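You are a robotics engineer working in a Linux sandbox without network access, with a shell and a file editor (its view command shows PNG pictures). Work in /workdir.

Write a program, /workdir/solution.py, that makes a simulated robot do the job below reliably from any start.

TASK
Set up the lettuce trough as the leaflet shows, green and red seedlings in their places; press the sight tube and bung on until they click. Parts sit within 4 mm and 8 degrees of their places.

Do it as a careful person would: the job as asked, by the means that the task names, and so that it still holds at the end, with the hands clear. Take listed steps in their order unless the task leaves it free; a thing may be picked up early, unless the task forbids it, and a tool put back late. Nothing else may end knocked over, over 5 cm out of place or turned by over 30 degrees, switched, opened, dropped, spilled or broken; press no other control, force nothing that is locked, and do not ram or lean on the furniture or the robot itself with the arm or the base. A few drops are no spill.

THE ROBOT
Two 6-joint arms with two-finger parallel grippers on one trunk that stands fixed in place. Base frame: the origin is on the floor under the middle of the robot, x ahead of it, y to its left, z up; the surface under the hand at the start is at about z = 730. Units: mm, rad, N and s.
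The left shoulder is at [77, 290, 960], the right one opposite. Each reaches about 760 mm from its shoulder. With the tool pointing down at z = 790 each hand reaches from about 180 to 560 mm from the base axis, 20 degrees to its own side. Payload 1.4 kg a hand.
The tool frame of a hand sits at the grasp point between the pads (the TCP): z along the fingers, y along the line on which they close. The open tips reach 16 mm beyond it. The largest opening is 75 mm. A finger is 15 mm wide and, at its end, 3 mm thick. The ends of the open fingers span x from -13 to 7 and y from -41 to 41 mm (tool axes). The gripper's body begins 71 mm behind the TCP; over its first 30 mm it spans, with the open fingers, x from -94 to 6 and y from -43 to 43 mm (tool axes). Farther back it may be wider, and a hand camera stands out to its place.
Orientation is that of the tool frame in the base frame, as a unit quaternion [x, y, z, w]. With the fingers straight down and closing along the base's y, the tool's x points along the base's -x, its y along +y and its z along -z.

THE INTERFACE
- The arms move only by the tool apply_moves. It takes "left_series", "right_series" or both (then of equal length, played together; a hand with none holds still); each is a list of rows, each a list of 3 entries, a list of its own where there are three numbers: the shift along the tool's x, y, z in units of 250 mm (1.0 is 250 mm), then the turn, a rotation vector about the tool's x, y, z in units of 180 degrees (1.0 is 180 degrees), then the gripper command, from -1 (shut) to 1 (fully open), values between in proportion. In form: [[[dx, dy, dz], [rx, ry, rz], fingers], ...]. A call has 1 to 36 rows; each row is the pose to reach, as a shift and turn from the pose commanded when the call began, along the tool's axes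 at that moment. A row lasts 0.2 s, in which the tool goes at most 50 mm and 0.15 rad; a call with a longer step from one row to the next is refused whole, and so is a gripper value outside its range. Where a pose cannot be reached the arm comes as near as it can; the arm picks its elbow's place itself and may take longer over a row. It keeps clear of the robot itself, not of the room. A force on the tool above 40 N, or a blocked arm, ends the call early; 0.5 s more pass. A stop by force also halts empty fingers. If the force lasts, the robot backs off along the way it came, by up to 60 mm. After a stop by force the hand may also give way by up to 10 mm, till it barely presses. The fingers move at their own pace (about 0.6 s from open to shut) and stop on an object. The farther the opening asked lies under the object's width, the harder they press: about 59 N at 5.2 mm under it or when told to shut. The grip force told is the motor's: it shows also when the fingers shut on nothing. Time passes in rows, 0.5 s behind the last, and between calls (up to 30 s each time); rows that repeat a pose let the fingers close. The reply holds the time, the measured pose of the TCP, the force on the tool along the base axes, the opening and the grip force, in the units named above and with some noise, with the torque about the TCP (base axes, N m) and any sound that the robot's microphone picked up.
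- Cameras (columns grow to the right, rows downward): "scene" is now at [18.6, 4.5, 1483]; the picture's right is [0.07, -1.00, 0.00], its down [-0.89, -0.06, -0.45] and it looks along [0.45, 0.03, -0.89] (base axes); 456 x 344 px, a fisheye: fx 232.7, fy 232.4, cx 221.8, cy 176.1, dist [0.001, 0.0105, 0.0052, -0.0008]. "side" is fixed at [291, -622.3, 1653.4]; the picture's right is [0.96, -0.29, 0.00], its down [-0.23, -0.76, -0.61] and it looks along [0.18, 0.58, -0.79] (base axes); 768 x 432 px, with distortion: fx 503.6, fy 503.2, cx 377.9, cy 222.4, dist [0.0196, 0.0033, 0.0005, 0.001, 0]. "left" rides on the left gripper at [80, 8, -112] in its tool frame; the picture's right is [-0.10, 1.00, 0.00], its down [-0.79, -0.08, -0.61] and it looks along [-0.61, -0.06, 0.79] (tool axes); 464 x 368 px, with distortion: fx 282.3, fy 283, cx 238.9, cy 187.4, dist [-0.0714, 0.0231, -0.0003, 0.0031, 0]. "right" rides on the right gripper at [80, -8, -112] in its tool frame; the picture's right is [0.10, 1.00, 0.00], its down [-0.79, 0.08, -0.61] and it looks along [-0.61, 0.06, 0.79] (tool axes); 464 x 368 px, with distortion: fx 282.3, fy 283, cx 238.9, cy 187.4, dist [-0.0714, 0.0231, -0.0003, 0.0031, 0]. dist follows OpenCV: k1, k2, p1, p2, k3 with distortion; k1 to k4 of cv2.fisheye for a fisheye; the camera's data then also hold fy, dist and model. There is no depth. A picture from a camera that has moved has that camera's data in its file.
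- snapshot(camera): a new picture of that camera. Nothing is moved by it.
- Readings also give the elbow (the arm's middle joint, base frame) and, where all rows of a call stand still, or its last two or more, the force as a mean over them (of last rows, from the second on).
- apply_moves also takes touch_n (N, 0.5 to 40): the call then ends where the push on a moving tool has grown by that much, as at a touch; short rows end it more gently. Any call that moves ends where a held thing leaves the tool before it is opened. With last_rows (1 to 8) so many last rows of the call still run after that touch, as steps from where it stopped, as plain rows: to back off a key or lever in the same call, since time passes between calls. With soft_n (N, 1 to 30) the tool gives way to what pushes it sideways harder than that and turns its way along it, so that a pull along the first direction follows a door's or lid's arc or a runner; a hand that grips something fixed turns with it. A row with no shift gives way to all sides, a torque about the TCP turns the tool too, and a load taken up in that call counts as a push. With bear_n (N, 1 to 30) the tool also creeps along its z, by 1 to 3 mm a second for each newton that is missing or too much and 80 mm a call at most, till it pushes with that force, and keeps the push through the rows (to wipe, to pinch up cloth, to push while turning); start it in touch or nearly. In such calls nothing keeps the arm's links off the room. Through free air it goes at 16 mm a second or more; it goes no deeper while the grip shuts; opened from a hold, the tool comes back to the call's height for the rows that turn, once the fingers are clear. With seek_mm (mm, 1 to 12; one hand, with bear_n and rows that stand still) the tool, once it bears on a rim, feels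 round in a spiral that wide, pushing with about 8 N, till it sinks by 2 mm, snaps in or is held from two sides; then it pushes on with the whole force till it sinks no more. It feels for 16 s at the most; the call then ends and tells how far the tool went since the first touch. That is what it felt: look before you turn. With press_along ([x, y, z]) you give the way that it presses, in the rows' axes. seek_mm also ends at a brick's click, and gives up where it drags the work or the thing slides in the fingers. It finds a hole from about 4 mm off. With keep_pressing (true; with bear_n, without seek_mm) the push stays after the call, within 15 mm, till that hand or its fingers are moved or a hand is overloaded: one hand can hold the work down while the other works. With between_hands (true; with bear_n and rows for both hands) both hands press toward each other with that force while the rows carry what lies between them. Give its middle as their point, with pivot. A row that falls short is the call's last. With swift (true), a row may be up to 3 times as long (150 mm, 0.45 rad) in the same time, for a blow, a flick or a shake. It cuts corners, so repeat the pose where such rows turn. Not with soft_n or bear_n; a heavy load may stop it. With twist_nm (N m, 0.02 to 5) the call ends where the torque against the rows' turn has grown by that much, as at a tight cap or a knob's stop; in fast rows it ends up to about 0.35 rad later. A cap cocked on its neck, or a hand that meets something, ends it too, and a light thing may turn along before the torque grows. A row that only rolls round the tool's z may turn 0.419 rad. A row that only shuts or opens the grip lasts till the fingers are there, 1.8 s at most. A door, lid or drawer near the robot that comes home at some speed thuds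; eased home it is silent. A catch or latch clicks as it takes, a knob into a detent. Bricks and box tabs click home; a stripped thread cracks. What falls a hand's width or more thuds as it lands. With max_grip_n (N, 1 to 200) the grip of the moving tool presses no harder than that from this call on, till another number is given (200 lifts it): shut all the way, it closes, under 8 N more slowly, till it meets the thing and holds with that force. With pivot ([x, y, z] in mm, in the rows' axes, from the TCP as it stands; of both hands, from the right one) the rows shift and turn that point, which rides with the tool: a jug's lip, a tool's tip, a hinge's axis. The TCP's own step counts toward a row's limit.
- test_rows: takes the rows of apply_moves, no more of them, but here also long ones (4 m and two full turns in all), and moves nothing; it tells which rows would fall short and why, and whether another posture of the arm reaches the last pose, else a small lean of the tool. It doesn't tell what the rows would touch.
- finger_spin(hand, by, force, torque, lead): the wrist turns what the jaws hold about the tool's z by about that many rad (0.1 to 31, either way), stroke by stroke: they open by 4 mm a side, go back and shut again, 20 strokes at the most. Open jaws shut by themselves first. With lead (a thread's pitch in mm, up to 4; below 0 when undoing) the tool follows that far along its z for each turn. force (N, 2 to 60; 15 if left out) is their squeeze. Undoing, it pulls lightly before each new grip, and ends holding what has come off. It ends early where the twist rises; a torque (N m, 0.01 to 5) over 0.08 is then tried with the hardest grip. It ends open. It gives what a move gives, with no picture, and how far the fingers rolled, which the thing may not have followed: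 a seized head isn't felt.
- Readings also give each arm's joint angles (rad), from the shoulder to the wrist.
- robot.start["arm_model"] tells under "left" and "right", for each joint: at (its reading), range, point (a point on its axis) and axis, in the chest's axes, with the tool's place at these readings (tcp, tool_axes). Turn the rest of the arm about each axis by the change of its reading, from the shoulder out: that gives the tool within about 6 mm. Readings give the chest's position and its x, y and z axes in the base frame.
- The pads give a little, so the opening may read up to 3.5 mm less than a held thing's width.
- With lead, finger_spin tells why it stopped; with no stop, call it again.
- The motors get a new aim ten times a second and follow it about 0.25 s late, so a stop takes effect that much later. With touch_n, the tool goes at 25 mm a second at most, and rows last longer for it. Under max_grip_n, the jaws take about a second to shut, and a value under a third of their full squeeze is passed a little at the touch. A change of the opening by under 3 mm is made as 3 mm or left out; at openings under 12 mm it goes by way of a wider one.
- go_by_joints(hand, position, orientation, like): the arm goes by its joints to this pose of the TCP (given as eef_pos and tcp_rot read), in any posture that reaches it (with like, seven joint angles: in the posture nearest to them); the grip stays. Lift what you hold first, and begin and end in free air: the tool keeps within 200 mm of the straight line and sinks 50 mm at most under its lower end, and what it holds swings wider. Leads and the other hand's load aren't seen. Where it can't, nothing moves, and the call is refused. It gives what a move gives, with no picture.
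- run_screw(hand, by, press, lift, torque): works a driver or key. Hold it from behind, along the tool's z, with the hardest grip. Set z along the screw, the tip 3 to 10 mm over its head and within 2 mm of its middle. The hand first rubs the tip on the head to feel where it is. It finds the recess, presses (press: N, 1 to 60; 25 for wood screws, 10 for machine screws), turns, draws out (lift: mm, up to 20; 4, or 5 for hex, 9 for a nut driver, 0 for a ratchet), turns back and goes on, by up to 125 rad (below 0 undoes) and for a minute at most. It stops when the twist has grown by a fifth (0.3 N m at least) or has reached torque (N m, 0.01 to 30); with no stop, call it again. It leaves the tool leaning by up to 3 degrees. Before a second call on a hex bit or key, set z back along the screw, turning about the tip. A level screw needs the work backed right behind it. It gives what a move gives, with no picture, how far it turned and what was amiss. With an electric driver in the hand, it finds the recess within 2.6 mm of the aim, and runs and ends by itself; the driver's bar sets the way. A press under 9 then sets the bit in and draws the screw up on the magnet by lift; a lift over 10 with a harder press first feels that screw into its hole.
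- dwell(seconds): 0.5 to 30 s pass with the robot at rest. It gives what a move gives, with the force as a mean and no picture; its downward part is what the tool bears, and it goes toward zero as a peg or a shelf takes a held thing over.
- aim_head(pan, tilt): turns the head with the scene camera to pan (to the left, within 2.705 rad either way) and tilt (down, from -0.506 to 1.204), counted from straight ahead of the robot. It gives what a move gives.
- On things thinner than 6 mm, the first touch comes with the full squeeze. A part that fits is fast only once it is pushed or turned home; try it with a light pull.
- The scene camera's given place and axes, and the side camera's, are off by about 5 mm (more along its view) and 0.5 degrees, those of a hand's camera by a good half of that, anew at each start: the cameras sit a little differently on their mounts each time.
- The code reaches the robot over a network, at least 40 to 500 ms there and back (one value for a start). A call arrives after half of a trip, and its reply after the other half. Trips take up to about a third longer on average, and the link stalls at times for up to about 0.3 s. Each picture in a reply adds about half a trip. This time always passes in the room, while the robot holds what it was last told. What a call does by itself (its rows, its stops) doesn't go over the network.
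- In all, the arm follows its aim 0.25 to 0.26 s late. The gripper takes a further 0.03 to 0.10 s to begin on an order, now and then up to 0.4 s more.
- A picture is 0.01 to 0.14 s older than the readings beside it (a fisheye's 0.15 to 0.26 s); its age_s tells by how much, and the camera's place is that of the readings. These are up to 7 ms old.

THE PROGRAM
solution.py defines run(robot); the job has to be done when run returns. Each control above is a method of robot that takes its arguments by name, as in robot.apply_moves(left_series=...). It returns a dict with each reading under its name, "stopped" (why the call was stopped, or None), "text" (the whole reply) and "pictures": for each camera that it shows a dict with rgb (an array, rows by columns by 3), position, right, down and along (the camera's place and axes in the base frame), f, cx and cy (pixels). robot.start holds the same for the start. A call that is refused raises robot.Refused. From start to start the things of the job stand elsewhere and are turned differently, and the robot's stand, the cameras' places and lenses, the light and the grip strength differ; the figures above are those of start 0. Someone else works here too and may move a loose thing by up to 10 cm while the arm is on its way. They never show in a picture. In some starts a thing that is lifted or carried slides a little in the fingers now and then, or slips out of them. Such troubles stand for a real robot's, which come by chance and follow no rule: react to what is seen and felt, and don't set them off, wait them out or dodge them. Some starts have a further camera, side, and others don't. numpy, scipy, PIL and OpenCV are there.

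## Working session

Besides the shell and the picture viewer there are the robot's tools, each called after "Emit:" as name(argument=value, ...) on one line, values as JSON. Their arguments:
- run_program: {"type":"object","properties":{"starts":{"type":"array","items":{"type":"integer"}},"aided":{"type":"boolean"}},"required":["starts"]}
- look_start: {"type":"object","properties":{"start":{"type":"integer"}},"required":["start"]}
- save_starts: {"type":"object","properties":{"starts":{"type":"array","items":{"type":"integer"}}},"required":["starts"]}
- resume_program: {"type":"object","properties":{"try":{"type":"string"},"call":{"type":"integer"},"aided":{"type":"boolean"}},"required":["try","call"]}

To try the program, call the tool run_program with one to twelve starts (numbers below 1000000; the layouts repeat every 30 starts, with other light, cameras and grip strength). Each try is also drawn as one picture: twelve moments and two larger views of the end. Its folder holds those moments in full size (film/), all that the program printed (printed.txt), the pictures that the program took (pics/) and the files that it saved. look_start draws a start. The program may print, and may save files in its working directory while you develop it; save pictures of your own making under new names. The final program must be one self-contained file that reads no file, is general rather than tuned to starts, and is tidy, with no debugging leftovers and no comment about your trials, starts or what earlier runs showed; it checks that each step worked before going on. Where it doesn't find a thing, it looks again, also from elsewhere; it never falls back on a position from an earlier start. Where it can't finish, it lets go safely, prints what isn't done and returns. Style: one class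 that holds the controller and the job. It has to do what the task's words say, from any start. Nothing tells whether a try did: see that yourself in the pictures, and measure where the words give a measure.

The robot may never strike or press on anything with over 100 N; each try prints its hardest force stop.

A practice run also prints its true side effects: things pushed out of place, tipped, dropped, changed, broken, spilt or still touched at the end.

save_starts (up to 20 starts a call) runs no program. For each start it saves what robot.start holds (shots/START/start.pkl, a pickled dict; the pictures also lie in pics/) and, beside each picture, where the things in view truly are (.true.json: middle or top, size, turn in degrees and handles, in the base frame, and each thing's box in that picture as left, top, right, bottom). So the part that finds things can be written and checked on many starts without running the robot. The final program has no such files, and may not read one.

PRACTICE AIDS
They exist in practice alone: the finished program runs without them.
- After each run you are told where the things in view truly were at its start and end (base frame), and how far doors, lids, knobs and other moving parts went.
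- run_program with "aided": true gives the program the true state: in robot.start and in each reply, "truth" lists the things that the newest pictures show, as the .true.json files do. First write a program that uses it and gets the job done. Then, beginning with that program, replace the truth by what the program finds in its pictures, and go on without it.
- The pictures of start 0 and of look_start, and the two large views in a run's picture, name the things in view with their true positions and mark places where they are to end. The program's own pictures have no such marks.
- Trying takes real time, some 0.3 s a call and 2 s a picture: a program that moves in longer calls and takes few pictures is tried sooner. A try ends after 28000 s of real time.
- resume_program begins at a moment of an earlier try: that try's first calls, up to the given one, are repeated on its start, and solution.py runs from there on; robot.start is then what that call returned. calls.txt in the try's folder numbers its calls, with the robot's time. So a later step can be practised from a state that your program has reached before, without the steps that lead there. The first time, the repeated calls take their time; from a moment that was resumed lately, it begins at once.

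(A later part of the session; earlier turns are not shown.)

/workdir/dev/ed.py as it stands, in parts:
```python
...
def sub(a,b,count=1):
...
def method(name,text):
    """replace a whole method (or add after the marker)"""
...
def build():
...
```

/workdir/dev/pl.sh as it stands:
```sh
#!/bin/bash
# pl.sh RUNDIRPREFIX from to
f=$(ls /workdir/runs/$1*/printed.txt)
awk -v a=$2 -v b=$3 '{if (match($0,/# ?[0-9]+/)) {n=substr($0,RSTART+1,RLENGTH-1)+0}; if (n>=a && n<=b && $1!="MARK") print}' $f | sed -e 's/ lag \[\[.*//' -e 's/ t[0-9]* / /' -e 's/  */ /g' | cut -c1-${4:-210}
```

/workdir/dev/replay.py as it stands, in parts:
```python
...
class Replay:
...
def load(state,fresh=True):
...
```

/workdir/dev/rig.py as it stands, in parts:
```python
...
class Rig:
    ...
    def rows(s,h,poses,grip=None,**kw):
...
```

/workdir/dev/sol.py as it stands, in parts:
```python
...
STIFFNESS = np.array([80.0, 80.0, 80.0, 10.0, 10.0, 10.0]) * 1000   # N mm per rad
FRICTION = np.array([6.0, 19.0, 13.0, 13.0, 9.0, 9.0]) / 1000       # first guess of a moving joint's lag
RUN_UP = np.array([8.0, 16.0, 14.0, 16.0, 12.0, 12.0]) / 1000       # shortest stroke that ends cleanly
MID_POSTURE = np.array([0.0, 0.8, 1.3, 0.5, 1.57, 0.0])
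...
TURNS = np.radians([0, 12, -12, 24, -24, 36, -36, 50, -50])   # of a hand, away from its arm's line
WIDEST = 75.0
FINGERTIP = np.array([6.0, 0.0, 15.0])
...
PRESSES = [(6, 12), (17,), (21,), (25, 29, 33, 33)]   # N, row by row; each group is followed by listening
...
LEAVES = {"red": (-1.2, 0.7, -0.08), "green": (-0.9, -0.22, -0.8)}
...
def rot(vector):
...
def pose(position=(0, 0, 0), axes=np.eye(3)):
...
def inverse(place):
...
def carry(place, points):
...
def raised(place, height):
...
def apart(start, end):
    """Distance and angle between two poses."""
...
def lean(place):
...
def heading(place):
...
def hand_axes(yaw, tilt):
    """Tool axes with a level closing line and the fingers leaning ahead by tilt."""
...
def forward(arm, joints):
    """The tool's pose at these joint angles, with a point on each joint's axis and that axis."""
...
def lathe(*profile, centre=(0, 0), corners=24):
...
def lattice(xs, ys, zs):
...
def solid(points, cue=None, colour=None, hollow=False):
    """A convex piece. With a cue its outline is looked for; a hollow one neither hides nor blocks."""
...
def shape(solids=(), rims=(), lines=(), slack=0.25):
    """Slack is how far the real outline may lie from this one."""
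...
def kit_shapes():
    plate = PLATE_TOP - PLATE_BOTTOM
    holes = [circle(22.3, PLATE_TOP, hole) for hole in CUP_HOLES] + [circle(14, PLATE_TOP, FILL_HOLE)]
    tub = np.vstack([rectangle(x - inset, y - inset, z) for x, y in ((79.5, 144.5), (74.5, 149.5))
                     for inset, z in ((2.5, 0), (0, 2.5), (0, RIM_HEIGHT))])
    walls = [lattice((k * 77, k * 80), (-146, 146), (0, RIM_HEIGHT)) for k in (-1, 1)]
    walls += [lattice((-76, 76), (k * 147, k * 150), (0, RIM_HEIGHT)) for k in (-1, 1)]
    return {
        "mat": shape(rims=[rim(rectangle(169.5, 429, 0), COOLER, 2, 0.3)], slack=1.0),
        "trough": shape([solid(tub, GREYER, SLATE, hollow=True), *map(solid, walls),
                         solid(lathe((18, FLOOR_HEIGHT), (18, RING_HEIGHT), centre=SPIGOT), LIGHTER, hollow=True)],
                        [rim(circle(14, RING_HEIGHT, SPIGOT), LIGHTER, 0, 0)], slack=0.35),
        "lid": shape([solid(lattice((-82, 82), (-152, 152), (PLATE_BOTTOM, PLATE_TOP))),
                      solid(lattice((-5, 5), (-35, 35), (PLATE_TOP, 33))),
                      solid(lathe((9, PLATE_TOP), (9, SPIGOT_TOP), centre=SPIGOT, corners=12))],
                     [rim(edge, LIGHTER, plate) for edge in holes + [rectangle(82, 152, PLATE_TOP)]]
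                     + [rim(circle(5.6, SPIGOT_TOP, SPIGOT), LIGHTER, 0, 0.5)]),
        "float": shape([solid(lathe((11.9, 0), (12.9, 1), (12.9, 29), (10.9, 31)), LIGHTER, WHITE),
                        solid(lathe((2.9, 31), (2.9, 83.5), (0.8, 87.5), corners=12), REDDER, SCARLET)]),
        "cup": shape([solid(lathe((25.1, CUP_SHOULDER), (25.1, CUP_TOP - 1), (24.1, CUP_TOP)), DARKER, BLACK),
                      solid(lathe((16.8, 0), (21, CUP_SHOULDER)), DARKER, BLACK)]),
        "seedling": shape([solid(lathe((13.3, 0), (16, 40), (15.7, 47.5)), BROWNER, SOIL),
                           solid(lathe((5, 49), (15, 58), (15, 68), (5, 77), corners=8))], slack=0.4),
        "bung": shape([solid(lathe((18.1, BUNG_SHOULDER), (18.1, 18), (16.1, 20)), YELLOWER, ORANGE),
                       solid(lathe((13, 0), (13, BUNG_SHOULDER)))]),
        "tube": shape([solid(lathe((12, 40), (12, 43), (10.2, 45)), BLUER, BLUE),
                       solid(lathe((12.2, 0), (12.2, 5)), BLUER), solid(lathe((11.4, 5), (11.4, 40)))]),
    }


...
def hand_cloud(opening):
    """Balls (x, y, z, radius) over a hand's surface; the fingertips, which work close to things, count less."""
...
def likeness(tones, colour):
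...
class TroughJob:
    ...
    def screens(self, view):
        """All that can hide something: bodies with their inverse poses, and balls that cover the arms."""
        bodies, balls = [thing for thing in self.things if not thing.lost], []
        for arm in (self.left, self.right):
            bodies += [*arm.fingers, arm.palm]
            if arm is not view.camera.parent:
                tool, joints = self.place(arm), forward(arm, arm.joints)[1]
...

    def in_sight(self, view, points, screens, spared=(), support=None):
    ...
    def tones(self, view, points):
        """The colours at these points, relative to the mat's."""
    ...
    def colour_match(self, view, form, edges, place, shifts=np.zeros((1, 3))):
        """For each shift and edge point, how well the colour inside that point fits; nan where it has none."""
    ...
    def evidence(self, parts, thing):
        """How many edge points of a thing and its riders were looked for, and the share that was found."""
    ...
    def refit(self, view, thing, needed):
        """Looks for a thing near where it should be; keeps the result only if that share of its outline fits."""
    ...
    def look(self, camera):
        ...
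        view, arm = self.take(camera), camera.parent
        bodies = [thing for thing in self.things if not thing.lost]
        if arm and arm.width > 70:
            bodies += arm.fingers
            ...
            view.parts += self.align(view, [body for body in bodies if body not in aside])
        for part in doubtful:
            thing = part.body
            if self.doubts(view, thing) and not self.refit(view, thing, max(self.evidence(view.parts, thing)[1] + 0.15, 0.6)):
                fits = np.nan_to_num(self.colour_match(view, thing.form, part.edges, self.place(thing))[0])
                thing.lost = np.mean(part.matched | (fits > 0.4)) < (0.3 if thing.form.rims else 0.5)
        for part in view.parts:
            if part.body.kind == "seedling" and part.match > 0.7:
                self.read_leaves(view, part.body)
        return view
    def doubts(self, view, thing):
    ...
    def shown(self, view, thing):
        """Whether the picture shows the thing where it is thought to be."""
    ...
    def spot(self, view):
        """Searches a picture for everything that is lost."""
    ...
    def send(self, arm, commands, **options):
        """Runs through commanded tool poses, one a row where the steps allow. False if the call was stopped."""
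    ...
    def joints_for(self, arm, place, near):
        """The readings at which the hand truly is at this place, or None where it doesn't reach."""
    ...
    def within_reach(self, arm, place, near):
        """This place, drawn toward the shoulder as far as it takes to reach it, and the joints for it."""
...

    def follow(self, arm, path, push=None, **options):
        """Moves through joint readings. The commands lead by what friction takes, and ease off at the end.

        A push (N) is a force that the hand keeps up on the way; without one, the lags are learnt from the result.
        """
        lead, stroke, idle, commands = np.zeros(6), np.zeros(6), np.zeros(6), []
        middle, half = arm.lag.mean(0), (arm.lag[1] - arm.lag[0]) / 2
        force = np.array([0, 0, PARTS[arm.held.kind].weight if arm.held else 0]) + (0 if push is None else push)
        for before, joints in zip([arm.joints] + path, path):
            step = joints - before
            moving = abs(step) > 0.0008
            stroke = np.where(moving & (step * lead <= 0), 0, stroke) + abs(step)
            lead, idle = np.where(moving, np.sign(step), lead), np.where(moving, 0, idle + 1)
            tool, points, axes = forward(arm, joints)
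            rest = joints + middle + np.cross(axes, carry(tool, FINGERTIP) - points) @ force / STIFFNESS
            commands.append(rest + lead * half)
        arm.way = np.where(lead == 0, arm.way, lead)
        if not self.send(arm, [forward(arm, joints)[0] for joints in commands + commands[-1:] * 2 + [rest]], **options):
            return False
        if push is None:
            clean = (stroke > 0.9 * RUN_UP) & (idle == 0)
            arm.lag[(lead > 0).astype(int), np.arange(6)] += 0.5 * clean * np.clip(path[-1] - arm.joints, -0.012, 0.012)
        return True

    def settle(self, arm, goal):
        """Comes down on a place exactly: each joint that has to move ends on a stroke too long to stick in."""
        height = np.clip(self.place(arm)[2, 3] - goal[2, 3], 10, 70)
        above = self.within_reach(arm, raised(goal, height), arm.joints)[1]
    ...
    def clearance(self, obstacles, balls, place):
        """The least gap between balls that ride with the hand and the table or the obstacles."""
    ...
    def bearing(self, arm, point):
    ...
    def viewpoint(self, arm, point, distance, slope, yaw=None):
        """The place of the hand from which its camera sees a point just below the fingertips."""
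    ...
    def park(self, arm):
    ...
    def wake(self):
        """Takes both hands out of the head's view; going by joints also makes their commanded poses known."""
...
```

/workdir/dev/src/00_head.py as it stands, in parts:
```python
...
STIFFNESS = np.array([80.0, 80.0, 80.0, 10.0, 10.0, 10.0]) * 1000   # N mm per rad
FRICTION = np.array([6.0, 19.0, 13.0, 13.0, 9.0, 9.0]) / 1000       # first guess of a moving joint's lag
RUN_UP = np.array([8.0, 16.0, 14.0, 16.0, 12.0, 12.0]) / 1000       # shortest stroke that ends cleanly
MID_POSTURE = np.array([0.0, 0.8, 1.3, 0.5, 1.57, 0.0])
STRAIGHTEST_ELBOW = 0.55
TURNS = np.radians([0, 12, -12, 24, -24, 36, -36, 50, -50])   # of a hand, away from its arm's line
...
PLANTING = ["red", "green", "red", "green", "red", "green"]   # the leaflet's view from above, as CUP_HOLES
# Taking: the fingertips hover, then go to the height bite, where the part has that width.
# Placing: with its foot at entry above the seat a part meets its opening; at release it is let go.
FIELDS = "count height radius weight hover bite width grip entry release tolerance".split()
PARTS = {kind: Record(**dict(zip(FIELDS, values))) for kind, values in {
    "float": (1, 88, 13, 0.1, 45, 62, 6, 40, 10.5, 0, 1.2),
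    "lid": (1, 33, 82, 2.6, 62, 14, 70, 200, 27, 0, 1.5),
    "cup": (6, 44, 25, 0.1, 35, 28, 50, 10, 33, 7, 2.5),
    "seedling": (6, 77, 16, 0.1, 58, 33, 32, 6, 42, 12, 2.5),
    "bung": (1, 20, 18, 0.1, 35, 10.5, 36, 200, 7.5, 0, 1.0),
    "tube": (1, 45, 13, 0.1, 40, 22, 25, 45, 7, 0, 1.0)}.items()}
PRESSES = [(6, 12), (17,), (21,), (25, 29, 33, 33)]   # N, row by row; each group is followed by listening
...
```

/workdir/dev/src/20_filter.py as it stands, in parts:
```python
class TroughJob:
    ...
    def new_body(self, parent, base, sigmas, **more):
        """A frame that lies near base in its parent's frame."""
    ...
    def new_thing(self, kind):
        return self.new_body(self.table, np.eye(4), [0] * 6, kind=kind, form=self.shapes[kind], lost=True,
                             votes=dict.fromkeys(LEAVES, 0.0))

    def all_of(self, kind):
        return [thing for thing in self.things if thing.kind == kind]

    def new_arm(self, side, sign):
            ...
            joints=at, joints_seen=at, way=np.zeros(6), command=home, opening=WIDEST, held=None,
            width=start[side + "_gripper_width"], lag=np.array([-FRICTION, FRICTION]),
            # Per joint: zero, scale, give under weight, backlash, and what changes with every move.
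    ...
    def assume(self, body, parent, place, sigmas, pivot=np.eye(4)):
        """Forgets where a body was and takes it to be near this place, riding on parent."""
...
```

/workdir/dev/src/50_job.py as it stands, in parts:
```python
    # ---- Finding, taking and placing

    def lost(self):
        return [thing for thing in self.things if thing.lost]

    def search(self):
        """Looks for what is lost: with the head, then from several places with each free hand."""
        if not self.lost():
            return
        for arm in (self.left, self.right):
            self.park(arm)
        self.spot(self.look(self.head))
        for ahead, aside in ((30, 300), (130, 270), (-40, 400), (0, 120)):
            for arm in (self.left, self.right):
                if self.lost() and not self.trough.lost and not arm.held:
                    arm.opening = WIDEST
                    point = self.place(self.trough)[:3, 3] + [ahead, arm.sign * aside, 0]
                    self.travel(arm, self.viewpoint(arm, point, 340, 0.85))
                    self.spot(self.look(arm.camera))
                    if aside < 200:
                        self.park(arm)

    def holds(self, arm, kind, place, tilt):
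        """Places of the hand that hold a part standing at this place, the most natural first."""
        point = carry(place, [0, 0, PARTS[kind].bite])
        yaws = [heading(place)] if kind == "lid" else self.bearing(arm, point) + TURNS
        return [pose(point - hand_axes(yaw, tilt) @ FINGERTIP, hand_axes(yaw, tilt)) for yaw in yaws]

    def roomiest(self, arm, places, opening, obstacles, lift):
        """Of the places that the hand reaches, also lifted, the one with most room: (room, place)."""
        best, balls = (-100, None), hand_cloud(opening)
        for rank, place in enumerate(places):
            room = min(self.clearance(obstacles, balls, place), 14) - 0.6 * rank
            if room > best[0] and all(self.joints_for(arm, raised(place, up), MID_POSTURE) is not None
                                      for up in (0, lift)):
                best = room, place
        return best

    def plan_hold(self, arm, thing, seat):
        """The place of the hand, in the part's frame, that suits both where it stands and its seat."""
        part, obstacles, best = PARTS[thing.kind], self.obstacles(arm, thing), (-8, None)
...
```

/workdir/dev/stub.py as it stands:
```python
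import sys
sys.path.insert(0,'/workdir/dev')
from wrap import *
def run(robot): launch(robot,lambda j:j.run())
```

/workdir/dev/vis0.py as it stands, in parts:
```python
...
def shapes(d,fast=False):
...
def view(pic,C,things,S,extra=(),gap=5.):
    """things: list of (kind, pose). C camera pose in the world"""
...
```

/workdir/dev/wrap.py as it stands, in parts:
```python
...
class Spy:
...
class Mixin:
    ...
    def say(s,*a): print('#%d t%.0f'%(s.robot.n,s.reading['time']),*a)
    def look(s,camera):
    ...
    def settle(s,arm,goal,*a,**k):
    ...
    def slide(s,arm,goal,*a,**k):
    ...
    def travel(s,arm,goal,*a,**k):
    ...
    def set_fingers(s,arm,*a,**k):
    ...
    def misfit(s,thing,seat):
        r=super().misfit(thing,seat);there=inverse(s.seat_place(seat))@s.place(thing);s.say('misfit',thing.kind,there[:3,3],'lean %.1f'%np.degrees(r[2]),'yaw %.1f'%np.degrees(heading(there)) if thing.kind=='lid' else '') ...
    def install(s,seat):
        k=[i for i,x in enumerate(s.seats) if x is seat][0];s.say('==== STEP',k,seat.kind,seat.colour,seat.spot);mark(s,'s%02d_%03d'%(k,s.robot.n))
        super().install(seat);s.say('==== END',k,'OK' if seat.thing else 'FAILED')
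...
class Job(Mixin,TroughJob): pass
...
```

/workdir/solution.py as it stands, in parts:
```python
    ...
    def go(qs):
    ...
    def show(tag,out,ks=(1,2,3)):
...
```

```bash
cd /workdir/dev; cat > t_lag7.py <<'EOF'
from replay import *
np.set_printoptions(precision=1,linewidth=220)
for run in ('021_start1','021_start0'):
  D=pickle.load(open(f'/tmp/lag_{run}.pkl','rb'));R=Replay(run);j=Job(Spy(R,[]))
  for side in ('left','right'):
    arm=getattr(j,side);rows=[]
    for d in D:
        qs=d['qs']
        if d['side']!=side or d['stopped'] or len(qs)<6 or np.abs(qs[-2]-qs[-3]).max()>1e-3 or (run=='021_start1' and side=='left' and 87<d['n']<109): continue
        lead=np.sign(qs[-2]-qs[-1])*(abs(qs[-2]-qs[-1])>.002)
        moved=abs(d['q']-d['q0'])>.01
        # last monotone stroke of the command
        ok=np.zeros(6,bool)
        for k in range(6):
            x=qs[:-1,k]*lead[k];ok[k]=lead[k]!=0 and x[-1]-x[-7:].min()>.03 and x[-1]>=x[-6:].max()-1e-4 and (x[-3]-x[-4]>.0008 or True)
        rows.append((d['n'],qs[-2]-d['q'],lead,ok,d['tau'],d['q']))
    if len(rows)<8: continue
    print(run,side,len(rows))
    res=np.zeros((len(rows),6))
    for k in range(6):
        m=np.array([r[3][k] for r in rows]);y=np.array([r[1][k] for r in rows])*1000;s=np.array([r[2][k] for r in rows]);t=np.array([r[4][k] for r in rows])
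        if m.sum()<6: continue
        t0=np.abs(t[m]).mean()
        A=np.c_[np.ones(len(s)),s,t-t[m].mean(),s*(abs(t)-t0)];reg=np.diag([0,0,1,1])*.5
        c=np.linalg.solve(A[m].T@A[m]+reg,A[m].T@y[m]);res[m,k]=(y-A@c)[m]
        c2=np.linalg.lstsq(A[m,:2],y[m],rcond=None)[0]
        print('  j',k,'n',m.sum(),'tau %.1f+-%.1f'%(t[m].mean(),t[m].std()),'mid,half,mid/tau,half/tau',c,'res %.1f'%res[m,k].std(),'simple %.1f'%(y-A[:,:2]@c2)[m].std())
    for lo,hi in ((0,.85),(.85,1.1),(1.1,3)):
        E=[]
        for r,e in zip(rows,res):
            if lo<r[5][2]<hi and r[3][1:4].all():
                tool,p,a=forward(arm,r[5]);v=np.cross(a,carry(tool,FINGERTIP)-p).T@e/1000;E.append(rot([0,0,-j.bearing(arm,tool[:3,3])])@v)
        if E: print('    q2',lo,hi,len(E),'radial,lateral,vertical rms',np.sqrt((np.array(E)**2).mean(0)))
EOF
python3 t_lag7.py
```

```text
021_start1 left 119
  j 0 n 35 tau 0.0+-0.0 mid,half,mid/tau,half/tau [-1.7  8.9  0.   0. ] res 5.7 simple 5.7
  j 1 n 96 tau 10.1+-2.7 mid,half,mid/tau,half/tau [-4.  24.2  0.1  1.4] res 8.6 simple 9.5
  j 2 n 99 tau 5.3+-0.4 mid,half,mid/tau,half/tau [-2.1 12.3  2.6 -6.6] res 13.5 simple 13.7
  j 3 n 88 tau 0.7+-0.2 mid,half,mid/tau,half/tau [-0.8 13.6 10.1  5.8] res 8.6 simple 8.8
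  j 4 n 23 tau 0.0+-0.1 mid,half,mid/tau,half/tau [-1.3 13.  -0.9 -0.1] res 2.4 simple 2.4
  j 5 n 36 tau -0.0+-0.0 mid,half,mid/tau,half/tau [-0.5 11.7 -0.   0. ] res 4.3 simple 4.3
    q2 0 0.85 18 radial,lateral,vertical rms [2.4 0.3 3.9]
    q2 0.85 1.1 12 radial,lateral,vertical rms [2.9 0.3 4.6]
    q2 1.1 3 33 radial,lateral,vertical rms [1.6 0.2 1.8]
021_start1 right 124
  j 0 n 38 tau 0.0+-0.0 mid,half,mid/tau,half/tau [-1.3  9.4  0.   0. ] res 2.5 simple 2.5
  j 1 n 98 tau 9.9+-2.5 mid,half,mid/tau,half/tau [-6.2 25.9 -0.7  1.2] res 7.0 simple 7.7
  j 2 n 96 tau 5.2+-0.4 mid,half,mid/tau,half/tau [ 0.1 18.9  1.4  7.5] res 12.9 simple 13.3
  j 3 n 89 tau 0.7+-0.2 mid,half,mid/tau,half/tau [-4.5 15.6  4.   3.4] res 8.6 simple 8.7
  j 4 n 19 tau -0.0+-0.0 mid,half,mid/tau,half/tau [ 3.5 17.3  0.3 -0.4] res 4.6 simple 4.6
  j 5 n 31 tau -0.0+-0.0 mid,half,mid/tau,half/tau [-1.2 11.3 -0.   0. ] res 2.8 simple 2.8
    q2 0 0.85 20 radial,lateral,vertical rms [2.3 0.6 5.1]
    q2 0.85 1.1 4 radial,lateral,vertical rms [0.9 0.  1.9]
    q2 1.1 3 43 radial,lateral,vertical rms [1.7 0.4 2.1]
021_start0 right 18
  j 1 n 13 tau 10.6+-1.5 mid,half,mid/tau,half/tau [ 0.9 28.1 -2.2  2.4] res 9.3 simple 9.7
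  j 2 n 13 tau 5.4+-0.2 mid,half,mid/tau,half/tau [ -2.7  16.1   4.9 -11.1] res 7.7 simple 8.6
  j 3 n 13 tau 0.8+-0.2 mid,half,mid/tau,half/tau [-3.  20.7 -4.3  7. ] res 10.8 simple 11.1
    q2 0.85 1.1 2 radial,lateral,vertical rms [1.5 0.  2.1]
    q2 1.1 3 9 radial,lateral,vertical rms [1.  0.  5.4]
```

```bash
cd /workdir/dev; ./pl.sh 021_start0 12 80 200
```

```text
#12 look right jump [ 0.7 2.2 -0.2] 0.2 fing66:1.00 fing70:1.00 
#12 adopt tube [ 653. -285. 736.9] True
#12 ==== STEP 0 float None [ 30. -118. 4.]
#12 PLAN float [ 654.3 -209.8 736.9] yaw 9 tilt 32 room 67 real 36
#13 travel left [260. 450. 976.9] off [-0.1 -2.1 -0.7] w 75.0
#14 travel right [ 651.4 -210.2 859.8] off [ 0.3 -2.3 3.9] w 30.6
#15 look right jump [0.5 1.1 1.1] 0.3 | float true [ 157. -235. 44.] tilt 0 err [1. 0.3 0. ] lean 0.0
#16 settle right off [-0.5 -0.5 3.6] ang 0.4
#17 look right jump [ 0.5 0.4 -0.1] 0.2 | float true [ 157. -235. 44.] tilt 0 err [0.7 0.4 0. ] lean 0.0
#18 settle right off [0.1 0.1 0.3] ang 0.3
#19 look right jump [0.2 0.4 0.2] 0.1 | float true [ 157. -235. 44.] tilt 0 err [0.6 0.4 0. ] lean 0.0
#20 fingers (0, 40) w 4.8 f 35.5
#21 slide right off [ -2.8 -0.5 -12. ] F [0.6, -0.5, -0.1] w 4.8
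#22 look right jump [-0.3 0.3 -0.3] 0.2 floa56:0.95 | float true [ 153. -235. 56.] tilt 1 err [-0.5 0.2 1.8] lean 2.4
#23 travel right [524.2 -93.5 856.5] off [-0.3 -0.1 0. ] w 4.8
#24 look right jump [-0.1 -0.2 -1.1] 0.2 floa56:0.89 | float true [ 29. -119. 84.] tilt 1 err [-0.1 0.1 1. ] lean 0.3
#24 misfit float [-1.3 -1.1 37. ] lean 0.3 
#25 settle right off [ 0.4 -0. -0.6] ang 0.3
#26 look right jump [ 0.7 0.2 -0.1] 0.1 floa49:0.96 | float true [ 32. -118. 62.] tilt 1 err [-0.7 -0.1 1.1] lean 0.3
#26 misfit float [ 1.4 -0.3 15.1] lean 0.3 
#27 slide right off [ 1.7 -0.2 12.5] F [-2.3, -0.1, 5.2] w 4.8
#28 look right jump [0.3 0.4 0.3] 0.1 trou107:0.78 floa48:0.96 | float true [ 33. -117. 60.] tilt 2 err [-0.8 -0.1 1. ] lean 0.6
#28 misfit float [ 2.6 1. 13. ] lean 0.6 
#28 misfit float [ 2.6 1. 13. ] lean 0.6 
#30 look right jump [ 0.1 0.6 -0.1] 0.2 trou95:0.78 floa43:0.93 | float true [ 28. -119. 53.] tilt 0 err [-0.4 0.2 1.5] lean 0.7
#30 misfit float [-2.9 -1.1 6.5] lean 0.7 
#31 look right jump [ 0.1 -0. -0. ] 0.0 trou97:0.78 floa43:0.93 | float true [ 28. -119. 53.] tilt 0 err [-0.3 0.2 1.4] lean 0.6
#31 misfit float [-2.6 -1.1 6.4] lean 0.6 
#32 settle right off [-0.5 -0. 0.7] ang 0.4
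#33 look right jump [0.1 0.5 0. ] 0.1 floa50:0.96 | float true [ 30. -118. 63.] tilt 1 err [-0.2 0.2 1.2] lean 0.3
#33 misfit float [-0. 0.1 16.2] lean 0.3 
#34 slide right off [ 1. 0. 11.4] F [-3.0, -0.7, 4.9] w 4.8
#35 look right jump [0.3 0. 0.4] 0.2 trou105:0.79 floa48:0.94 | float true [ 32. -117. 59.] tilt 1 err [-0.6 -0.2 1.1] lean 0.5
#35 misfit float [ 1.8 0.8 12.1] lean 0.5 
#35 misfit float [ 1.8 0.8 12.1] lean 0.5 
#37 look right jump [ 0.4 -0. 0.2] 0.1 trou96:0.78 floa41:0.95 | float true [ 28. -119. 51.] tilt 0 err [-0.3 -0.1 1.8] lean 0.6
#37 misfit float [-2.7 -1.3 4.8] lean 0.6 
#38 look right jump [0.1 0. 0.1] 0.0 trou96:0.78 floa41:0.93 | float true [ 28. -119. 51.] tilt 0 err [-0.2 -0.1 1.8] lean 0.6
#38 misfit float [-2.6 -1.3 4.8] lean 0.6 
#39 settle right off [-0.7 -0.3 -1.4] ang 0.3
#40 look right jump [ 0.1 0.1 -0. ] 0.1 floa48:0.96 | float true [ 30. -119. 61.] tilt 1 err [-0.3 0.2 1.1] lean 0.2
#40 misfit float [-0.4 -0.9 14.1] lean 0.2 
#41 slide right off [ 0.2 -0.1 11.1] F [-3.2, -0.9, 5.4] w 4.8
#42 look right jump [0.4 0.6 0.6] 0.1 trou107:0.79 floa48:0.94 | float true [ 31. -117. 59.] tilt 1 err [-0.1 -0.3 0.9] lean 0.4
#42 misfit float [ 1.2 0.9 11.9] lean 0.4 
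#42 misfit float [ 1.2 0.9 11.9] lean 0.4 
#44 look right jump [ 0.4 0.3 -0.2] 0.1 trou97:0.69 floa43:0.93 | float true [ 28. -119. 52.] tilt 0 err [-0.2 0.2 1.3] lean 0.9
#44 misfit float [-2.7 -1.2 5.3] lean 0.9 
#45 fingers (18.8, 40) w 18.8 f 0.0
#46 slide right off [-1.7 -0. -2.6] F [0.5, -0.5, -1.2] w 18.8
#47 look right jump [ 0.2 0.1 -0.2] 0.0 | float true [ 28. -118. 48.] tilt 0 err [-2.1 -1.8 3.3] lean 1.4
#47 misfit float [-3.1 -1.4 3.4] lean 1.4 
#47 ==== END 0 FAILED
#47 ==== STEP 0 float None [ 30. -118. 4.]
#47 ==== END 0 FAILED
#47 ==== STEP 0 float None [ 30. -118. 4.]
#47 ==== END 0 FAILED
#47 ==== STEP 0 float None [ 30. -118. 4.]
#47 ==== END 0 FAILED
not done: float
#48 travel right [ 260. -450. 977.9] off [-0. 1.4 -1.1] w 35.8
real 131 sim 114 calls 48
```

```bash
cd /workdir/dev; cat > /tmp/e1.py <<'EOF'
from ed import *
sub('''FRICTION = np.array([6.0, 19.0, 13.0, 13.0, 9.0, 9.0]) / 1000       # first guess of a moving joint's lag''','''FRICTION = np.array([7.5, 24.0, 15.0, 15.0, 12.0, 11.0]) / 1000     # first guess of a moving joint's lag''')
sub('''lag=np.array([-FRICTION, FRICTION]),''','''lag=np.array([-FRICTION, FRICTION]), strokes=np.zeros((2, 6)),''')
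sub('''# Taking: the fingertips hover, then go to the height bite, where the part has that width.
# Placing: with its foot at entry above the seat a part meets its opening; at release it is let go.
FIELDS = "count height radius weight hover bite width grip entry release tolerance".split()
PARTS = {kind: Record(**dict(zip(FIELDS, values))) for kind, values in {
    "float": (1, 88, 13, 0.1, 45, 62, 6, 40, 10.5, 0, 1.2),
    "lid": (1, 33, 82, 2.6, 62, 14, 70, 200, 27, 0, 1.5),
    "cup": (6, 44, 25, 0.1, 35, 28, 50, 10, 33, 7, 2.5),
    "seedling": (6, 77, 16, 0.1, 58, 33, 32, 6, 42, 12, 2.5),
    "bung": (1, 20, 18, 0.1, 35, 10.5, 36, 200, 7.5, 0, 1.0),
    "tube": (1, 45, 13, 0.1, 40, 22, 25, 45, 7, 0, 1.0)}.items()}''','''# Taking: the fingertips hover, then go to the height bite, give or take play; there the part has that width.
# Placing: with its foot at entry above the seat, and within tolerance of its axis, a part meets its opening.
# It is let go at release above the seat, or at most drop higher.
FIELDS = "count height radius weight hover bite play width grip entry tolerance release drop".split()
PARTS = {kind: Record(**dict(zip(FIELDS, values))) for kind, values in {
    "float": (1, 88, 13, 0.1, 45, 62, 7, 6, 40, 10.5, 2.0, 0, 6),
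    "lid": (1, 33, 82, 2.6, 62, 15, 6, 70, 200, 27, 2.0, 0, 2),
    "cup": (6, 44, 25, 0.1, 35, 29, 4.5, 50, 10, 33, 3.5, 7, 7),
    "seedling": (6, 77, 16, 0.1, 58, 34, 4, 32, 6, 42, 3.5, 15, 6),
    "bung": (1, 20, 18, 0.1, 35, 11, 2, 36, 200, 7.5, 1.8, 0, 4.5),
    "tube": (1, 45, 13, 0.1, 40, 22, 6, 25, 45, 7, 1.8, 0, 4.5)}.items()}''')
method('follow','''
    def follow(self, arm, path, push=None, **options):
        """Moves through joint readings. The commands lead by what friction takes, and ease off at the end.

        A push (N) is a force that the hand keeps up on the way; without one, the lags are learnt from the result.
        """
        anchor, lead, stroke, idle, commands = arm.joints, np.zeros(6), np.zeros(6), np.zeros(6), []
        middle, half = arm.lag.mean(0), (arm.lag[1] - arm.lag[0]) / 2
        force = np.array([0, 0, PARTS[arm.held.kind].weight if arm.held else 0]) + (0 if push is None else push)
        for joints in path:
            step = np.where(abs(joints - anchor) > 0.002, joints - anchor, 0)
            stroke = np.where((step != 0) & (step * lead <= 0), 0, stroke) + abs(step)
            anchor, lead, idle = anchor + step, np.where(step != 0, np.sign(step), lead), np.where(step != 0, 0, idle + 1)
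            tool, points, axes = forward(arm, joints)
            rest = joints + middle + np.cross(axes, carry(tool, FINGERTIP) - points) @ force / STIFFNESS
            commands.append(rest + lead * half)
        arm.way = np.where(lead == 0, arm.way, lead)
        if not self.send(arm, [forward(arm, joints)[0] for joints in commands + commands[-1:] * 2 + [rest]], **options):
            return False
        if push is None:
            clean, slots = (stroke > 0.9 * RUN_UP) & (idle < 2), ((lead > 0).astype(int), np.arange(6))
            arm.strokes[slots] += clean
            arm.lag[slots] += clean * np.clip(path[-1] - arm.joints, -0.015, 0.015) / np.minimum(arm.strokes[slots] + 3, 12)
        return True
''')
sub('''        height = np.clip(self.place(arm)[2, 3] - goal[2, 3], 10, 70)''','''        height = np.clip(self.place(arm)[2, 3] - goal[2, 3], 14, 70)''')
sub('''        return self.new_body(self.table, np.eye(4), [0] * 6, kind=kind, form=self.shapes[kind], lost=True,
                             votes=dict.fromkeys(LEAVES, 0.0))''','''        return self.new_body(self.table, np.eye(4), [0] * 6, kind=kind, form=self.shapes[kind], lost=True,
                             sought=False, seated=False, votes=dict.fromkeys(LEAVES, 0.0))

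    def known(self):
        """The things that aren't lost and don't ride on a lost trough."""
        return [thing for thing in self.things if not thing.lost and not (thing.seated and self.trough.lost)]''')
sub('''        bodies, balls = [thing for thing in self.things if not thing.lost], []''','''        bodies, balls = self.known(), []''')
sub('''        bodies = [thing for thing in self.things if not thing.lost]
        if arm and''','''        bodies = self.known()
        if arm and''')
sub('''        for part in doubtful:
            thing = part.body
            if self.doubts(view, thing) and not self.refit(view, thing, max(self.evidence(view.parts, thing)[1] + 0.15, 0.6)):
                fits = np.nan_to_num(self.colour_match(view, thing.form, part.edges, self.place(thing))[0])
                thing.lost = np.mean(part.matched | (fits > 0.4)) < (0.3 if thing.form.rims else 0.5)
''','''        for part in doubtful:
            thing = part.body
            count, match = self.evidence(view.parts, thing)
            if not thing.seated and self.doubts(view, thing) and not self.refit(view, thing, max(match + 0.15, 0.6)):
                fits = np.nan_to_num(self.colour_match(view, thing.form, part.edges, self.place(thing))[0])
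                if np.mean(part.matched | (fits > 0.4)) < 0.4 and match < 0.35 and count >= (60 if thing.form.rims else 20):
                    thing.lost, thing.sought = True, False
''')
method('read_leaves','''
    def leaf_colours(self, view, seedling):
        """How well each colour fits where a seedling's leaves should be; nothing if they are out of sight."""
        points = carry(self.place(seedling), lattice((-5, 0, 5), (-5, 0, 5), (56, 61, 66)))
        points = points[self.in_sight(view, points, self.screens(view), [seedling])]
        if len(points) < 12 or view.camera.mat_tone is None:
            return {}
        return {colour: likeness(self.tones(view, points), leaf).mean() for colour, leaf in LEAVES.items()}

    def read_leaves(self, view, seedling):
        for colour, fit in self.leaf_colours(view, seedling).items():
            seedling.votes[colour] += fit
''')
sub('''        "bung": shape(''','''        "planted": shape([solid(lathe((13.3, 0), (16, 47.5))), solid(lathe((5, 49), (17, 58), (17, 70), (5, 79), corners=8))]),
        "bung": shape(''')
open('src/50_job.py','w').write('''    # ---- Finding, taking and placing

    def search(self, kind):
        """Looks for the trough, this kind of part and all that is newly lost: with the head, then with the hands."""
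        wanted = [thing for thing in self.things if thing.lost and (thing.kind in (kind, "trough") or not thing.sought)]
        if not wanted:
            return
        for arm in (self.left, self.right):
            self.park(arm)
        self.spot(self.look(self.head))
        for ahead, aside in ((30, 300), (130, 270), (-40, 400), (0, 120)):
            for arm in (self.left, self.right):
                if any(thing.lost for thing in wanted) and not self.trough.lost and not arm.held:
                    arm.opening = WIDEST
                    point = self.place(self.trough)[:3, 3] + [ahead, arm.sign * aside, 0]
                    self.travel(arm, self.viewpoint(arm, point, 340, 0.85))
                    self.spot(self.look(arm.camera))
                    if aside < 200:
                        self.park(arm)
        for thing in wanted:
            thing.sought = True

    def holds(self, arm, kind, place, tilt):
        """Places of the hand that hold a part standing at this place, the most natural first."""
        point = carry(place, [0, 0, PARTS[kind].bite])
        yaws = [heading(place)] if kind == "lid" else self.bearing(arm, point) + TURNS
        return [pose(point - hand_axes(yaw, tilt) @ FINGERTIP, hand_axes(yaw, tilt)) for yaw in yaws]

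    def roomiest(self, arm, places, opening, obstacles, lift):
        """Of the places that the hand reaches, also lifted, the one with most room and a bent elbow: (merit, place)."""
        best, balls = (-100, None), hand_cloud(opening)
        for rank, place in enumerate(places):
            merit = min(self.clearance(obstacles, balls, place), 14) - 0.6 * rank
            if merit > best[0]:
                joints = [self.joints_for(arm, raised(place, up), MID_POSTURE) for up in (0, lift)]
                if joints[0] is not None and joints[1] is not None:
                    merit -= 12 * max(EASY_ELBOW - joints[0][2], 0)
                    best = max(best, (merit, place), key=lambda pair: pair[0])
        return best

    def plan_hold(self, arm, thing, seat):
        """The place of the hand, in the part's frame, that suits both where it stands and its seat."""
        part, obstacles, best = PARTS[thing.kind], self.obstacles(arm, thing), (-12, None)
        for tilt in np.radians(np.arange(20, 61, 3)):
            merit, hold = self.roomiest(arm, self.holds(arm, thing.kind, self.place(thing), tilt),
                                        min(part.width + 24, WIDEST), obstacles, part.hover)
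            if merit - 6 * tilt > best[0]:
                merit = min(merit, self.roomiest(arm, self.holds(arm, thing.kind, seat, tilt),
                                                 part.width + 10, obstacles, 50)[0])
                if merit - 6 * tilt > best[0]:
                    best = merit - 6 * tilt, inverse(self.place(thing)) @ hold
        return best[1]

    def offset(self, arm, goal):
        """How far the hand is from goal: ahead, sideways and up."""
        return rot([0, 0, -heading(goal)]) @ (self.place(arm)[:3, 3] - goal[:3, 3])

    def close_in(self, arm, thing, hold, cameras):
        """Brings the open fingers round a part, looking on the way. False if it isn't where it was thought to be."""
        part, planned = PARTS[thing.kind], self.place(thing)
        narrow = arm.opening - part.width < 16
        self.travel(arm, raised(planned @ hold, part.hover))
        for ease in np.arange(0, 2, 0.2):
            views = [self.look(camera) for camera in cameras]
            if not any(self.shown(view, thing) for view in views) or apart(planned, self.place(thing))[0] > 15:
                thing.lost, thing.sought = thing.lost or apart(planned, self.place(thing))[0] < 15, False
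                self.spot(views[-1])
                return False
            goal = self.place(thing) @ hold
            ahead, aside, up = self.offset(arm, goal)
            if max(abs(ahead) - 3, abs(aside) - 3.5, abs(up) - part.play) < ease:
                return True
            if not narrow:
                self.settle(arm, goal)
            elif up < 12 or up > 35 and abs(aside) < 1.2 + ease / 2:
                self.slide(arm, goal)
            else:
                self.settle(arm, raised(goal, part.hover))
        return False

    def fetch(self, arm, thing, hold, cameras, colour):
        """Takes a part and lifts it a little. False if it isn't in the hand after that."""
        part = PARTS[thing.kind]
        opening = arm.opening = min(part.width + 24, WIDEST)
        if not self.close_in(arm, thing, hold, cameras) or colour not in (None, self.colour_of(thing)):
            return False
        self.set_fingers(arm, 0, part.grip)
        if not -6 < arm.width - part.width < 4:
            self.set_fingers(arm, opening)
            return False
        hand, place = self.place(arm), self.place(thing)
        aside = (inverse(hand) @ place @ [0, 0, part.bite, 1])[1]
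        place = pose(-aside * hand[:3, 1]) @ place
        self.assume(thing, arm, place, [1.2, 0.5, 1.2, 0.012, 0.03, 0.012], inverse(place) @ hand)
        arm.held = thing
        self.slide(arm, raised(hand, 30), 8, np.zeros(3) if thing is self.lid else None)
        return self.still_held(arm, cameras)

    def still_held(self, arm, cameras):
        thing = arm.held
        for camera in cameras:
            self.look(camera)
        if arm.width > max(PARTS[thing.kind].width - 6, 2) and not thing.lost:
            return True
        self.assume(thing, self.table, self.place(thing), [0] * 6)
        thing.lost, thing.sought, arm.held = True, False, None
        return False

    def hand_for(self, arm, seat, yaw=None):
        """The place of the hand that puts what it holds on seat; a round part is turned so that the hand has that yaw."""
        hold = inverse(self.place(arm.held)) @ self.place(arm)
        return seat @ pose(axes=rot([0, 0, 0 if yaw is None else yaw - heading(seat @ hold)])) @ hold

    def choose_yaw(self, arm, place):
        yaws = self.bearing(arm, place[:3, 3]) + TURNS
        places = [self.hand_for(arm, place, yaw) for yaw in yaws]
        best = self.roomiest(arm, places, arm.width + 10, self.obstacles(arm), 40)[1]
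        return heading(places[0] if best is None else best)

    def seat_place(self, seat, height=0.0):
        return self.place(seat.parent) @ pose(seat.spot + [0, 0, height])

    def misfit(self, thing, seat):
        """How far a part's foot is beside and above its seat, and how much it leans."""
        there = inverse(self.seat_place(seat)) @ self.place(thing)
        return np.hypot(*there[:2, 3]), there[2, 3], lean(there)

    def rub_in(self, arm, seat, yaw):
        """Spirals the held part in on its seat under a light push, so that it drops in where it fits."""
        height, path = self.misfit(arm.held, seat)[1] - 1, [arm.joints]
        for share in np.linspace(0, 1, 33):
            reach, angle = 5.5 * min(0.5 + 8 * share, 1.1 * (1 - share)), 8 * np.pi * share
            place = self.seat_place(seat, height) @ pose([reach * np.cos(angle), reach * np.sin(angle), 0])
            path.append(self.within_reach(arm, self.hand_for(arm, place, yaw), path[-1])[1])
        self.follow(arm, path[1:], np.array([0, 0, -2.0]))

    def lower(self, arm, seat, yaw, cameras):
        """Lines the held part up and lowers it into its opening. False if it doesn't get in, or fell."""
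        part, last, tries = PARTS[seat.kind], None, 0
        for _ in range(14):
            if not self.still_held(arm, cameras) or self.trough.lost:
                return False
            beside, above, _ = self.misfit(arm.held, seat)
            # A part that is let go above its seat is held so that the fingertips stay clear of the opening.
            bite = carry(inverse(self.place(arm.held)) @ self.place(arm), FINGERTIP)[2]
            release = part.release and part.release + part.bite - bite
            if beside < 5 and -5 < above - release < part.drop:
                return True
            inside = beside < 5 and above < part.entry - 3.5
            if last == "down" and not (inside and part.release) and above < part.entry + 4:
                last = "rub"
                self.rub_in(arm, seat, yaw)
            elif inside and (last, seat.kind) != ("rub", "lid") or last in (None, "over") and \\
                    beside < part.tolerance + 0.3 * tries and above < part.entry + 16:
                last, tries = "down", 0
                self.slide(arm, self.hand_for(arm, self.seat_place(seat, release), yaw), 7, np.zeros(3))
            else:
                last, tries = "over", tries + 1
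                self.settle(arm, self.hand_for(arm, self.seat_place(seat, part.entry + 7), yaw))
        return False

    def press_home(self, arm):
        """Pushes the held part straight down, harder and harder, till it clicks."""
        joints, force, self.snapped = arm.joints, 0, False
        tool, points, axes = forward(arm, joints)
        give = np.cross(axes, carry(tool, FINGERTIP) - points) @ [0, 0, -1] / STIFFNESS
        for forces in PRESSES:
            force = forces[-1] * self.send(arm, [forward(arm, joints + give * force)[0] for force in forces])
            if self.snapped or not force:
                break
        if force:
            self.send(arm, [forward(arm, joints + give * force)[0] for force in np.linspace(force, 0, 6)[1:]])
        return self.snapped

    def let_go(self, arm, parent, place, sigmas):
        """Opens the fingers and lifts the hand clear; the part is then expected at this place, riding on parent."""
        thing, part, arm.held = arm.held, PARTS[arm.held.kind], None
        self.set_fingers(arm, min(arm.width + 14, WIDEST), part.grip)
        self.assume(thing, parent, place, sigmas)
        self.slide(arm, raised(self.place(arm), part.height - part.bite + 18))
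        arm.opening = min(part.width + 30, WIDEST)

    def put_back(self, arm, place, cameras):
        """Stands the held part on the table where it came from."""
        yaw = None if arm.held is self.lid else self.choose_yaw(arm, place)
        self.travel(arm, self.hand_for(arm, raised(place, 25), yaw))
        if self.still_held(arm, cameras):
            self.slide(arm, self.hand_for(arm, raised(place, -3), yaw), 7, np.zeros(3))
            self.let_go(arm, self.table, place, [3, 3, 0, 0, 0, 0.02])

    # ---- The job

    def colour_of(self, thing):
        return max(thing.votes, key=thing.votes.get)

    def choose_part(self, seat):
        """A loose part for this seat, with an arm and a hold for it; the parts nearest to the robot come first."""
        loose = [thing for thing in self.all_of(seat.kind) if not thing.lost and not thing.seated]
        loose.sort(key=lambda thing: (seat.colour not in (None, self.colour_of(thing)),
                                      self.misfit(thing, seat)[0] > 30, np.hypot(*self.place(thing)[:2, 3])))
        for thing in loose:
            for arm in [self.left, self.right] if self.place(thing)[1, 3] > -100 else [self.right, self.left]:
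                hold = self.plan_hold(arm, thing, self.seat_place(seat, PARTS[seat.kind].release))
                if hold is not None:
                    return thing, arm, hold
        return None, None, None

    def sits_well(self, thing, seat, cameras):
        """Looks whether a part that was let go is in its seat. Of a planted seedling only the leaves show."""
        if seat.colour:
            thing.form = self.shapes["planted"]
        views = [self.look(camera) for camera in cameras]
        if seat.colour:
            return self.leaf_colours(views[0], thing).get(seat.colour, 1) > 0.15
        beside, above, tilt = self.misfit(thing, seat)
        return not thing.lost and max(beside, abs(above)) < 5 and tilt < 0.13

    def install(self, seat):
        """One attempt at a step of the leaflet."""
        thing, arm, hold = self.choose_part(seat)
        if thing is None:
            return
        part, other, cameras = PARTS[seat.kind], self.left if arm is self.right else self.right, [arm.camera]
        if thing is self.lid:
            other.opening, cameras = WIDEST, [other.camera, arm.camera]
            corner = carry(self.place(self.trough), [20, other.sign * 110, 70])
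            self.travel(other, self.viewpoint(other, corner, 280, 0.6, -0.7 * other.sign))
        else:
            self.park(other)
        origin = self.place(thing)
        if not self.fetch(arm, thing, hold, cameras, seat.colour):
            return
        for _ in range(3):
            if self.trough.lost:
                self.search("trough")
            yaw = None if thing is self.lid else self.choose_yaw(arm, self.seat_place(seat, part.release))
            self.travel(arm, self.hand_for(arm, self.seat_place(seat, max(part.entry + 12, 30)), yaw))
            if self.lower(arm, seat, yaw, cameras) and (seat.kind not in ("bung", "tube") or self.press_home(arm)):
                sigmas = [0.7, 0.7, 1, 0.004, 0.004, 0.004] if thing is self.lid else [1, 1, 1, 0.02, 0.02, 0]
                self.let_go(arm, seat.parent, self.seat_place(seat), sigmas)
                if self.sits_well(thing, seat, cameras):
                    seat.thing, thing.seated = thing, True
                elif seat.colour:
                    thing.form, thing.lost, thing.sought = self.shapes["seedling"], True, False
            if not arm.held:
                return
        self.put_back(arm, origin, cameras)

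    def run(self):
        self.wake()
        for seat in self.seats:
            for _ in range(5):
                if seat.thing is None:
                    self.search(seat.kind)
                    self.install(seat)
            if seat.thing is None:
                print("not done:", seat.kind)
                break
        for arm in (self.left, self.right):
            self.park(arm)
''')
sub('STRAIGHTEST_ELBOW = 0.55','STRAIGHTEST_ELBOW, EASY_ELBOW = 0.55, 1.1')
build()
EOF
python3 /tmp/e1.py && python3 - <<'EOF'
import re
s=open('/workdir/dev/wrap.py').read()
s=s.replace("    def install(s,seat):","""    def leaf_colours(s,view,t):
        r=super().leaf_colours(view,t)
        if t.form is s.shapes['planted']: s.say('leaves',{k:round(float(v),2) for k,v in r.items()})
        return r
    def choose_part(s,seat):
        s.mute=True;r=super().choose_part(seat);s.mute=False;return r
    def rub_in(s,*a):
        s.mute=True;super().rub_in(*a);s.mute=False;s.say('rubbed')
    def install(s,seat):""").replace("r=super().misfit(thing,seat);there","r=super().misfit(thing,seat)\n        if getattr(s,'mute',0): return r\n        there")
open('/workdir/dev/wrap.py','w').write(s)
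EOF
cp stub.py ../solution.py; python3 - <<'EOF'
import sys; sys.path.insert(0,'/workdir/dev')
from replay import *
for st in ('s00','s01_041','s02','s05','s07','s08','s11','s14','s15'):
    j=load('021_start1/'+st);j.robot=Record(n=0,truth=None);j.t0=time.time()
    for t in j.things: t.seated=any(s.thing is t for s in j.seats)
    j.choose_part([s for s in j.seats if s.thing is None][0])
EOF
```

```text
#0 t32 PLAN float [ 648.2 -196.8  737.7] yaw 10 tilt 29 room 68 real 0
#0 t83 PLAN lid [663.1  38.8 737.7] yaw 0 tilt 44 room 14 real 0
#0 t186 PLAN cup [465.1 272.8 739.4] yaw 46 tilt 23 room 15 real 0
#0 t292 PLAN cup [464.6 422.7 740.2] yaw 17 tilt 23 room 34 real 0
#0 t364 PLAN cup [544.7 423.2 740.2] yaw 14 tilt 20 room 34 real 0
#0 t395 PLAN seedling [ 467.2 -197.2  740.1] yaw 14 tilt 44 room 18 real 1
#0 t721 PLAN seedling [ 547.4 -196.9  740.4] yaw 12 tilt 23 room 34 real 0
#0 t1040 PLAN bung [643.5 309.4 740.4] yaw 1 tilt 23 room 16 real 0
#0 t1185 PLAN tube [ 646.7 -270.9  740.4] yaw 3 tilt 26 room 28 real 0Traceback (most recent call last):
  File "/tmp/e1.py", line 1, in <module>
    from ed import *
ModuleNotFoundError: No module named 'ed'
```

```bash
cd /workdir/dev; export PYTHONPATH=/workdir/dev; python3 /tmp/e1.py && python3 - <<'EOF'
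import re
s=open('/workdir/dev/wrap.py').read()
s=s.replace("    def install(s,seat):","""    def leaf_colours(s,view,t):
        r=super().leaf_colours(view,t)
        if t.form is s.shapes['planted']: s.say('leaves',{k:round(float(v),2) for k,v in r.items()})
        return r
    def choose_part(s,seat):
        s.mute=True;r=super().choose_part(seat);s.mute=False;return r
    def rub_in(s,*a):
        s.mute=True;super().rub_in(*a);s.mute=False;s.say('rubbed')
    def install(s,seat):""").replace("r=super().misfit(thing,seat);there","r=super().misfit(thing,seat)\n        if getattr(s,'mute',0): return r\n        there")
open('/workdir/dev/wrap.py','w').write(s)
EOF
cp stub.py ../solution.py; python3 - <<'EOF'
import sys; sys.path.insert(0,'/workdir/dev')
from replay import *
for st in ('s00','s01_041','s02','s05','s07','s08','s11','s14','s15'):
    j=load('021_start1/'+st);j.robot=Record(n=0,truth=None);j.t0=time.time()
    for t in j.things: t.seated=any(s.thing is t for s in j.seats)
    j.choose_part([s for s in j.seats if s.thing is None][0])
EOF
```

```text
Traceback (most recent call last):
  File "<stdin>", line 2, in <module>
  File "/workdir/dev/replay.py", line 2, in <module>
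    from wrap import *
  File "/workdir/dev/wrap.py", line 3, in <module>
    import sol
  File "/workdir/dev/sol.py", line 8, in <module>
    import cv2
ModuleNotFoundError: No module named 'cv2'
```

```bash
cd /workdir/dev; echo $PYTHONPATH; cat > t_plan.py <<'EOF'
from replay import *
for st in ('s00','s01_041','s02','s05','s07','s08','s11','s14','s15'):
    j=load('021_start1/'+st);j.robot=Record(n=0,truth=None);j.t0=time.time()
    for t in j.things: t.seated=any(s.thing is t for s in j.seats)
    j.choose_part([s for s in j.seats if s.thing is None][0])
EOF
python3 t_plan.py; grep -c "def rub_in" wrap.py
```

```text
#0 t32 PLAN float [ 648.2 -196.8  737.7] yaw 10 tilt 35 room 67 real 1
#0 t83 PLAN lid [663.1  38.8 737.7] yaw 0 tilt 53 room 12 real 0
#0 t186 PLAN cup [465.1 272.8 739.4] yaw 46 tilt 29 room 16 real 0
#0 t292 PLAN cup [464.6 422.7 740.2] yaw 17 tilt 23 room 35 real 0
#0 t364 PLAN cup [544.7 423.2 740.2] yaw 14 tilt 20 room 35 real 0
#0 t395 PLAN seedling [ 467.2 -197.2  740.1] yaw 14 tilt 50 room 18 real 1
#0 t721 PLAN seedling [ 547.4 -196.9  740.4] yaw 12 tilt 29 room 31 real 0
#0 t1040 PLAN bung [643.5 309.4 740.4] yaw 1 tilt 26 room 17 real 0
#0 t1185 PLAN tube [ 646.7 -270.9  740.4] yaw 3 tilt 32 room 27 real 0
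1
```

```bash
cd /workdir/dev; cat > /tmp/e2.py <<'EOF'
import sys;sys.path.insert(0,'/workdir/dev')
from ed import *
method('plan_hold','''
    def plan_hold(self, arm, thing, seat):
        """The place of the hand, in the part's frame, that suits both where it stands and its seat."""
        part, obstacles, best = PARTS[thing.kind], self.obstacles(arm, thing), (-12, None)
        for tilt in np.radians(np.arange(20, 61, 3)):
            cost = 6 * tilt + 40 * max(tilt - 0.8, 0)
            merit, hold = self.roomiest(arm, self.holds(arm, thing.kind, self.place(thing), tilt),
                                        min(part.width + 24, WIDEST), obstacles, part.hover)
            if merit - cost > best[0]:
                merit = min(merit, self.roomiest(arm, self.holds(arm, thing.kind, seat, tilt),
                                                 part.width + 10, obstacles, 50)[0])
                if merit - cost > best[0]:
                    best = merit - cost, inverse(self.place(thing)) @ hold
        return best[1]
''')
build()
EOF
python3 /tmp/e2.py; python3 t_plan.py
```

```text
#0 t32 PLAN float [ 648.2 -196.8  737.7] yaw 10 tilt 35 room 67 real 1
#0 t83 PLAN lid [663.1  38.8 737.7] yaw 0 tilt 44 room 15 real 0
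#0 t186 PLAN cup [465.1 272.8 739.4] yaw 46 tilt 29 room 16 real 0
#0 t292 PLAN cup [464.6 422.7 740.2] yaw 17 tilt 23 room 35 real 0
#0 t364 PLAN cup [544.7 423.2 740.2] yaw 14 tilt 20 room 35 real 0
#0 t395 PLAN seedling [ 467.2 -197.2  740.1] yaw 14 tilt 47 room 18 real 1
#0 t721 PLAN seedling [ 547.4 -196.9  740.4] yaw 12 tilt 29 room 31 real 0
#0 t1040 PLAN bung [643.5 309.4 740.4] yaw 1 tilt 26 room 17 real 0
#0 t1185 PLAN tube [ 646.7 -270.9  740.4] yaw 3 tilt 32 room 27 real 0
```

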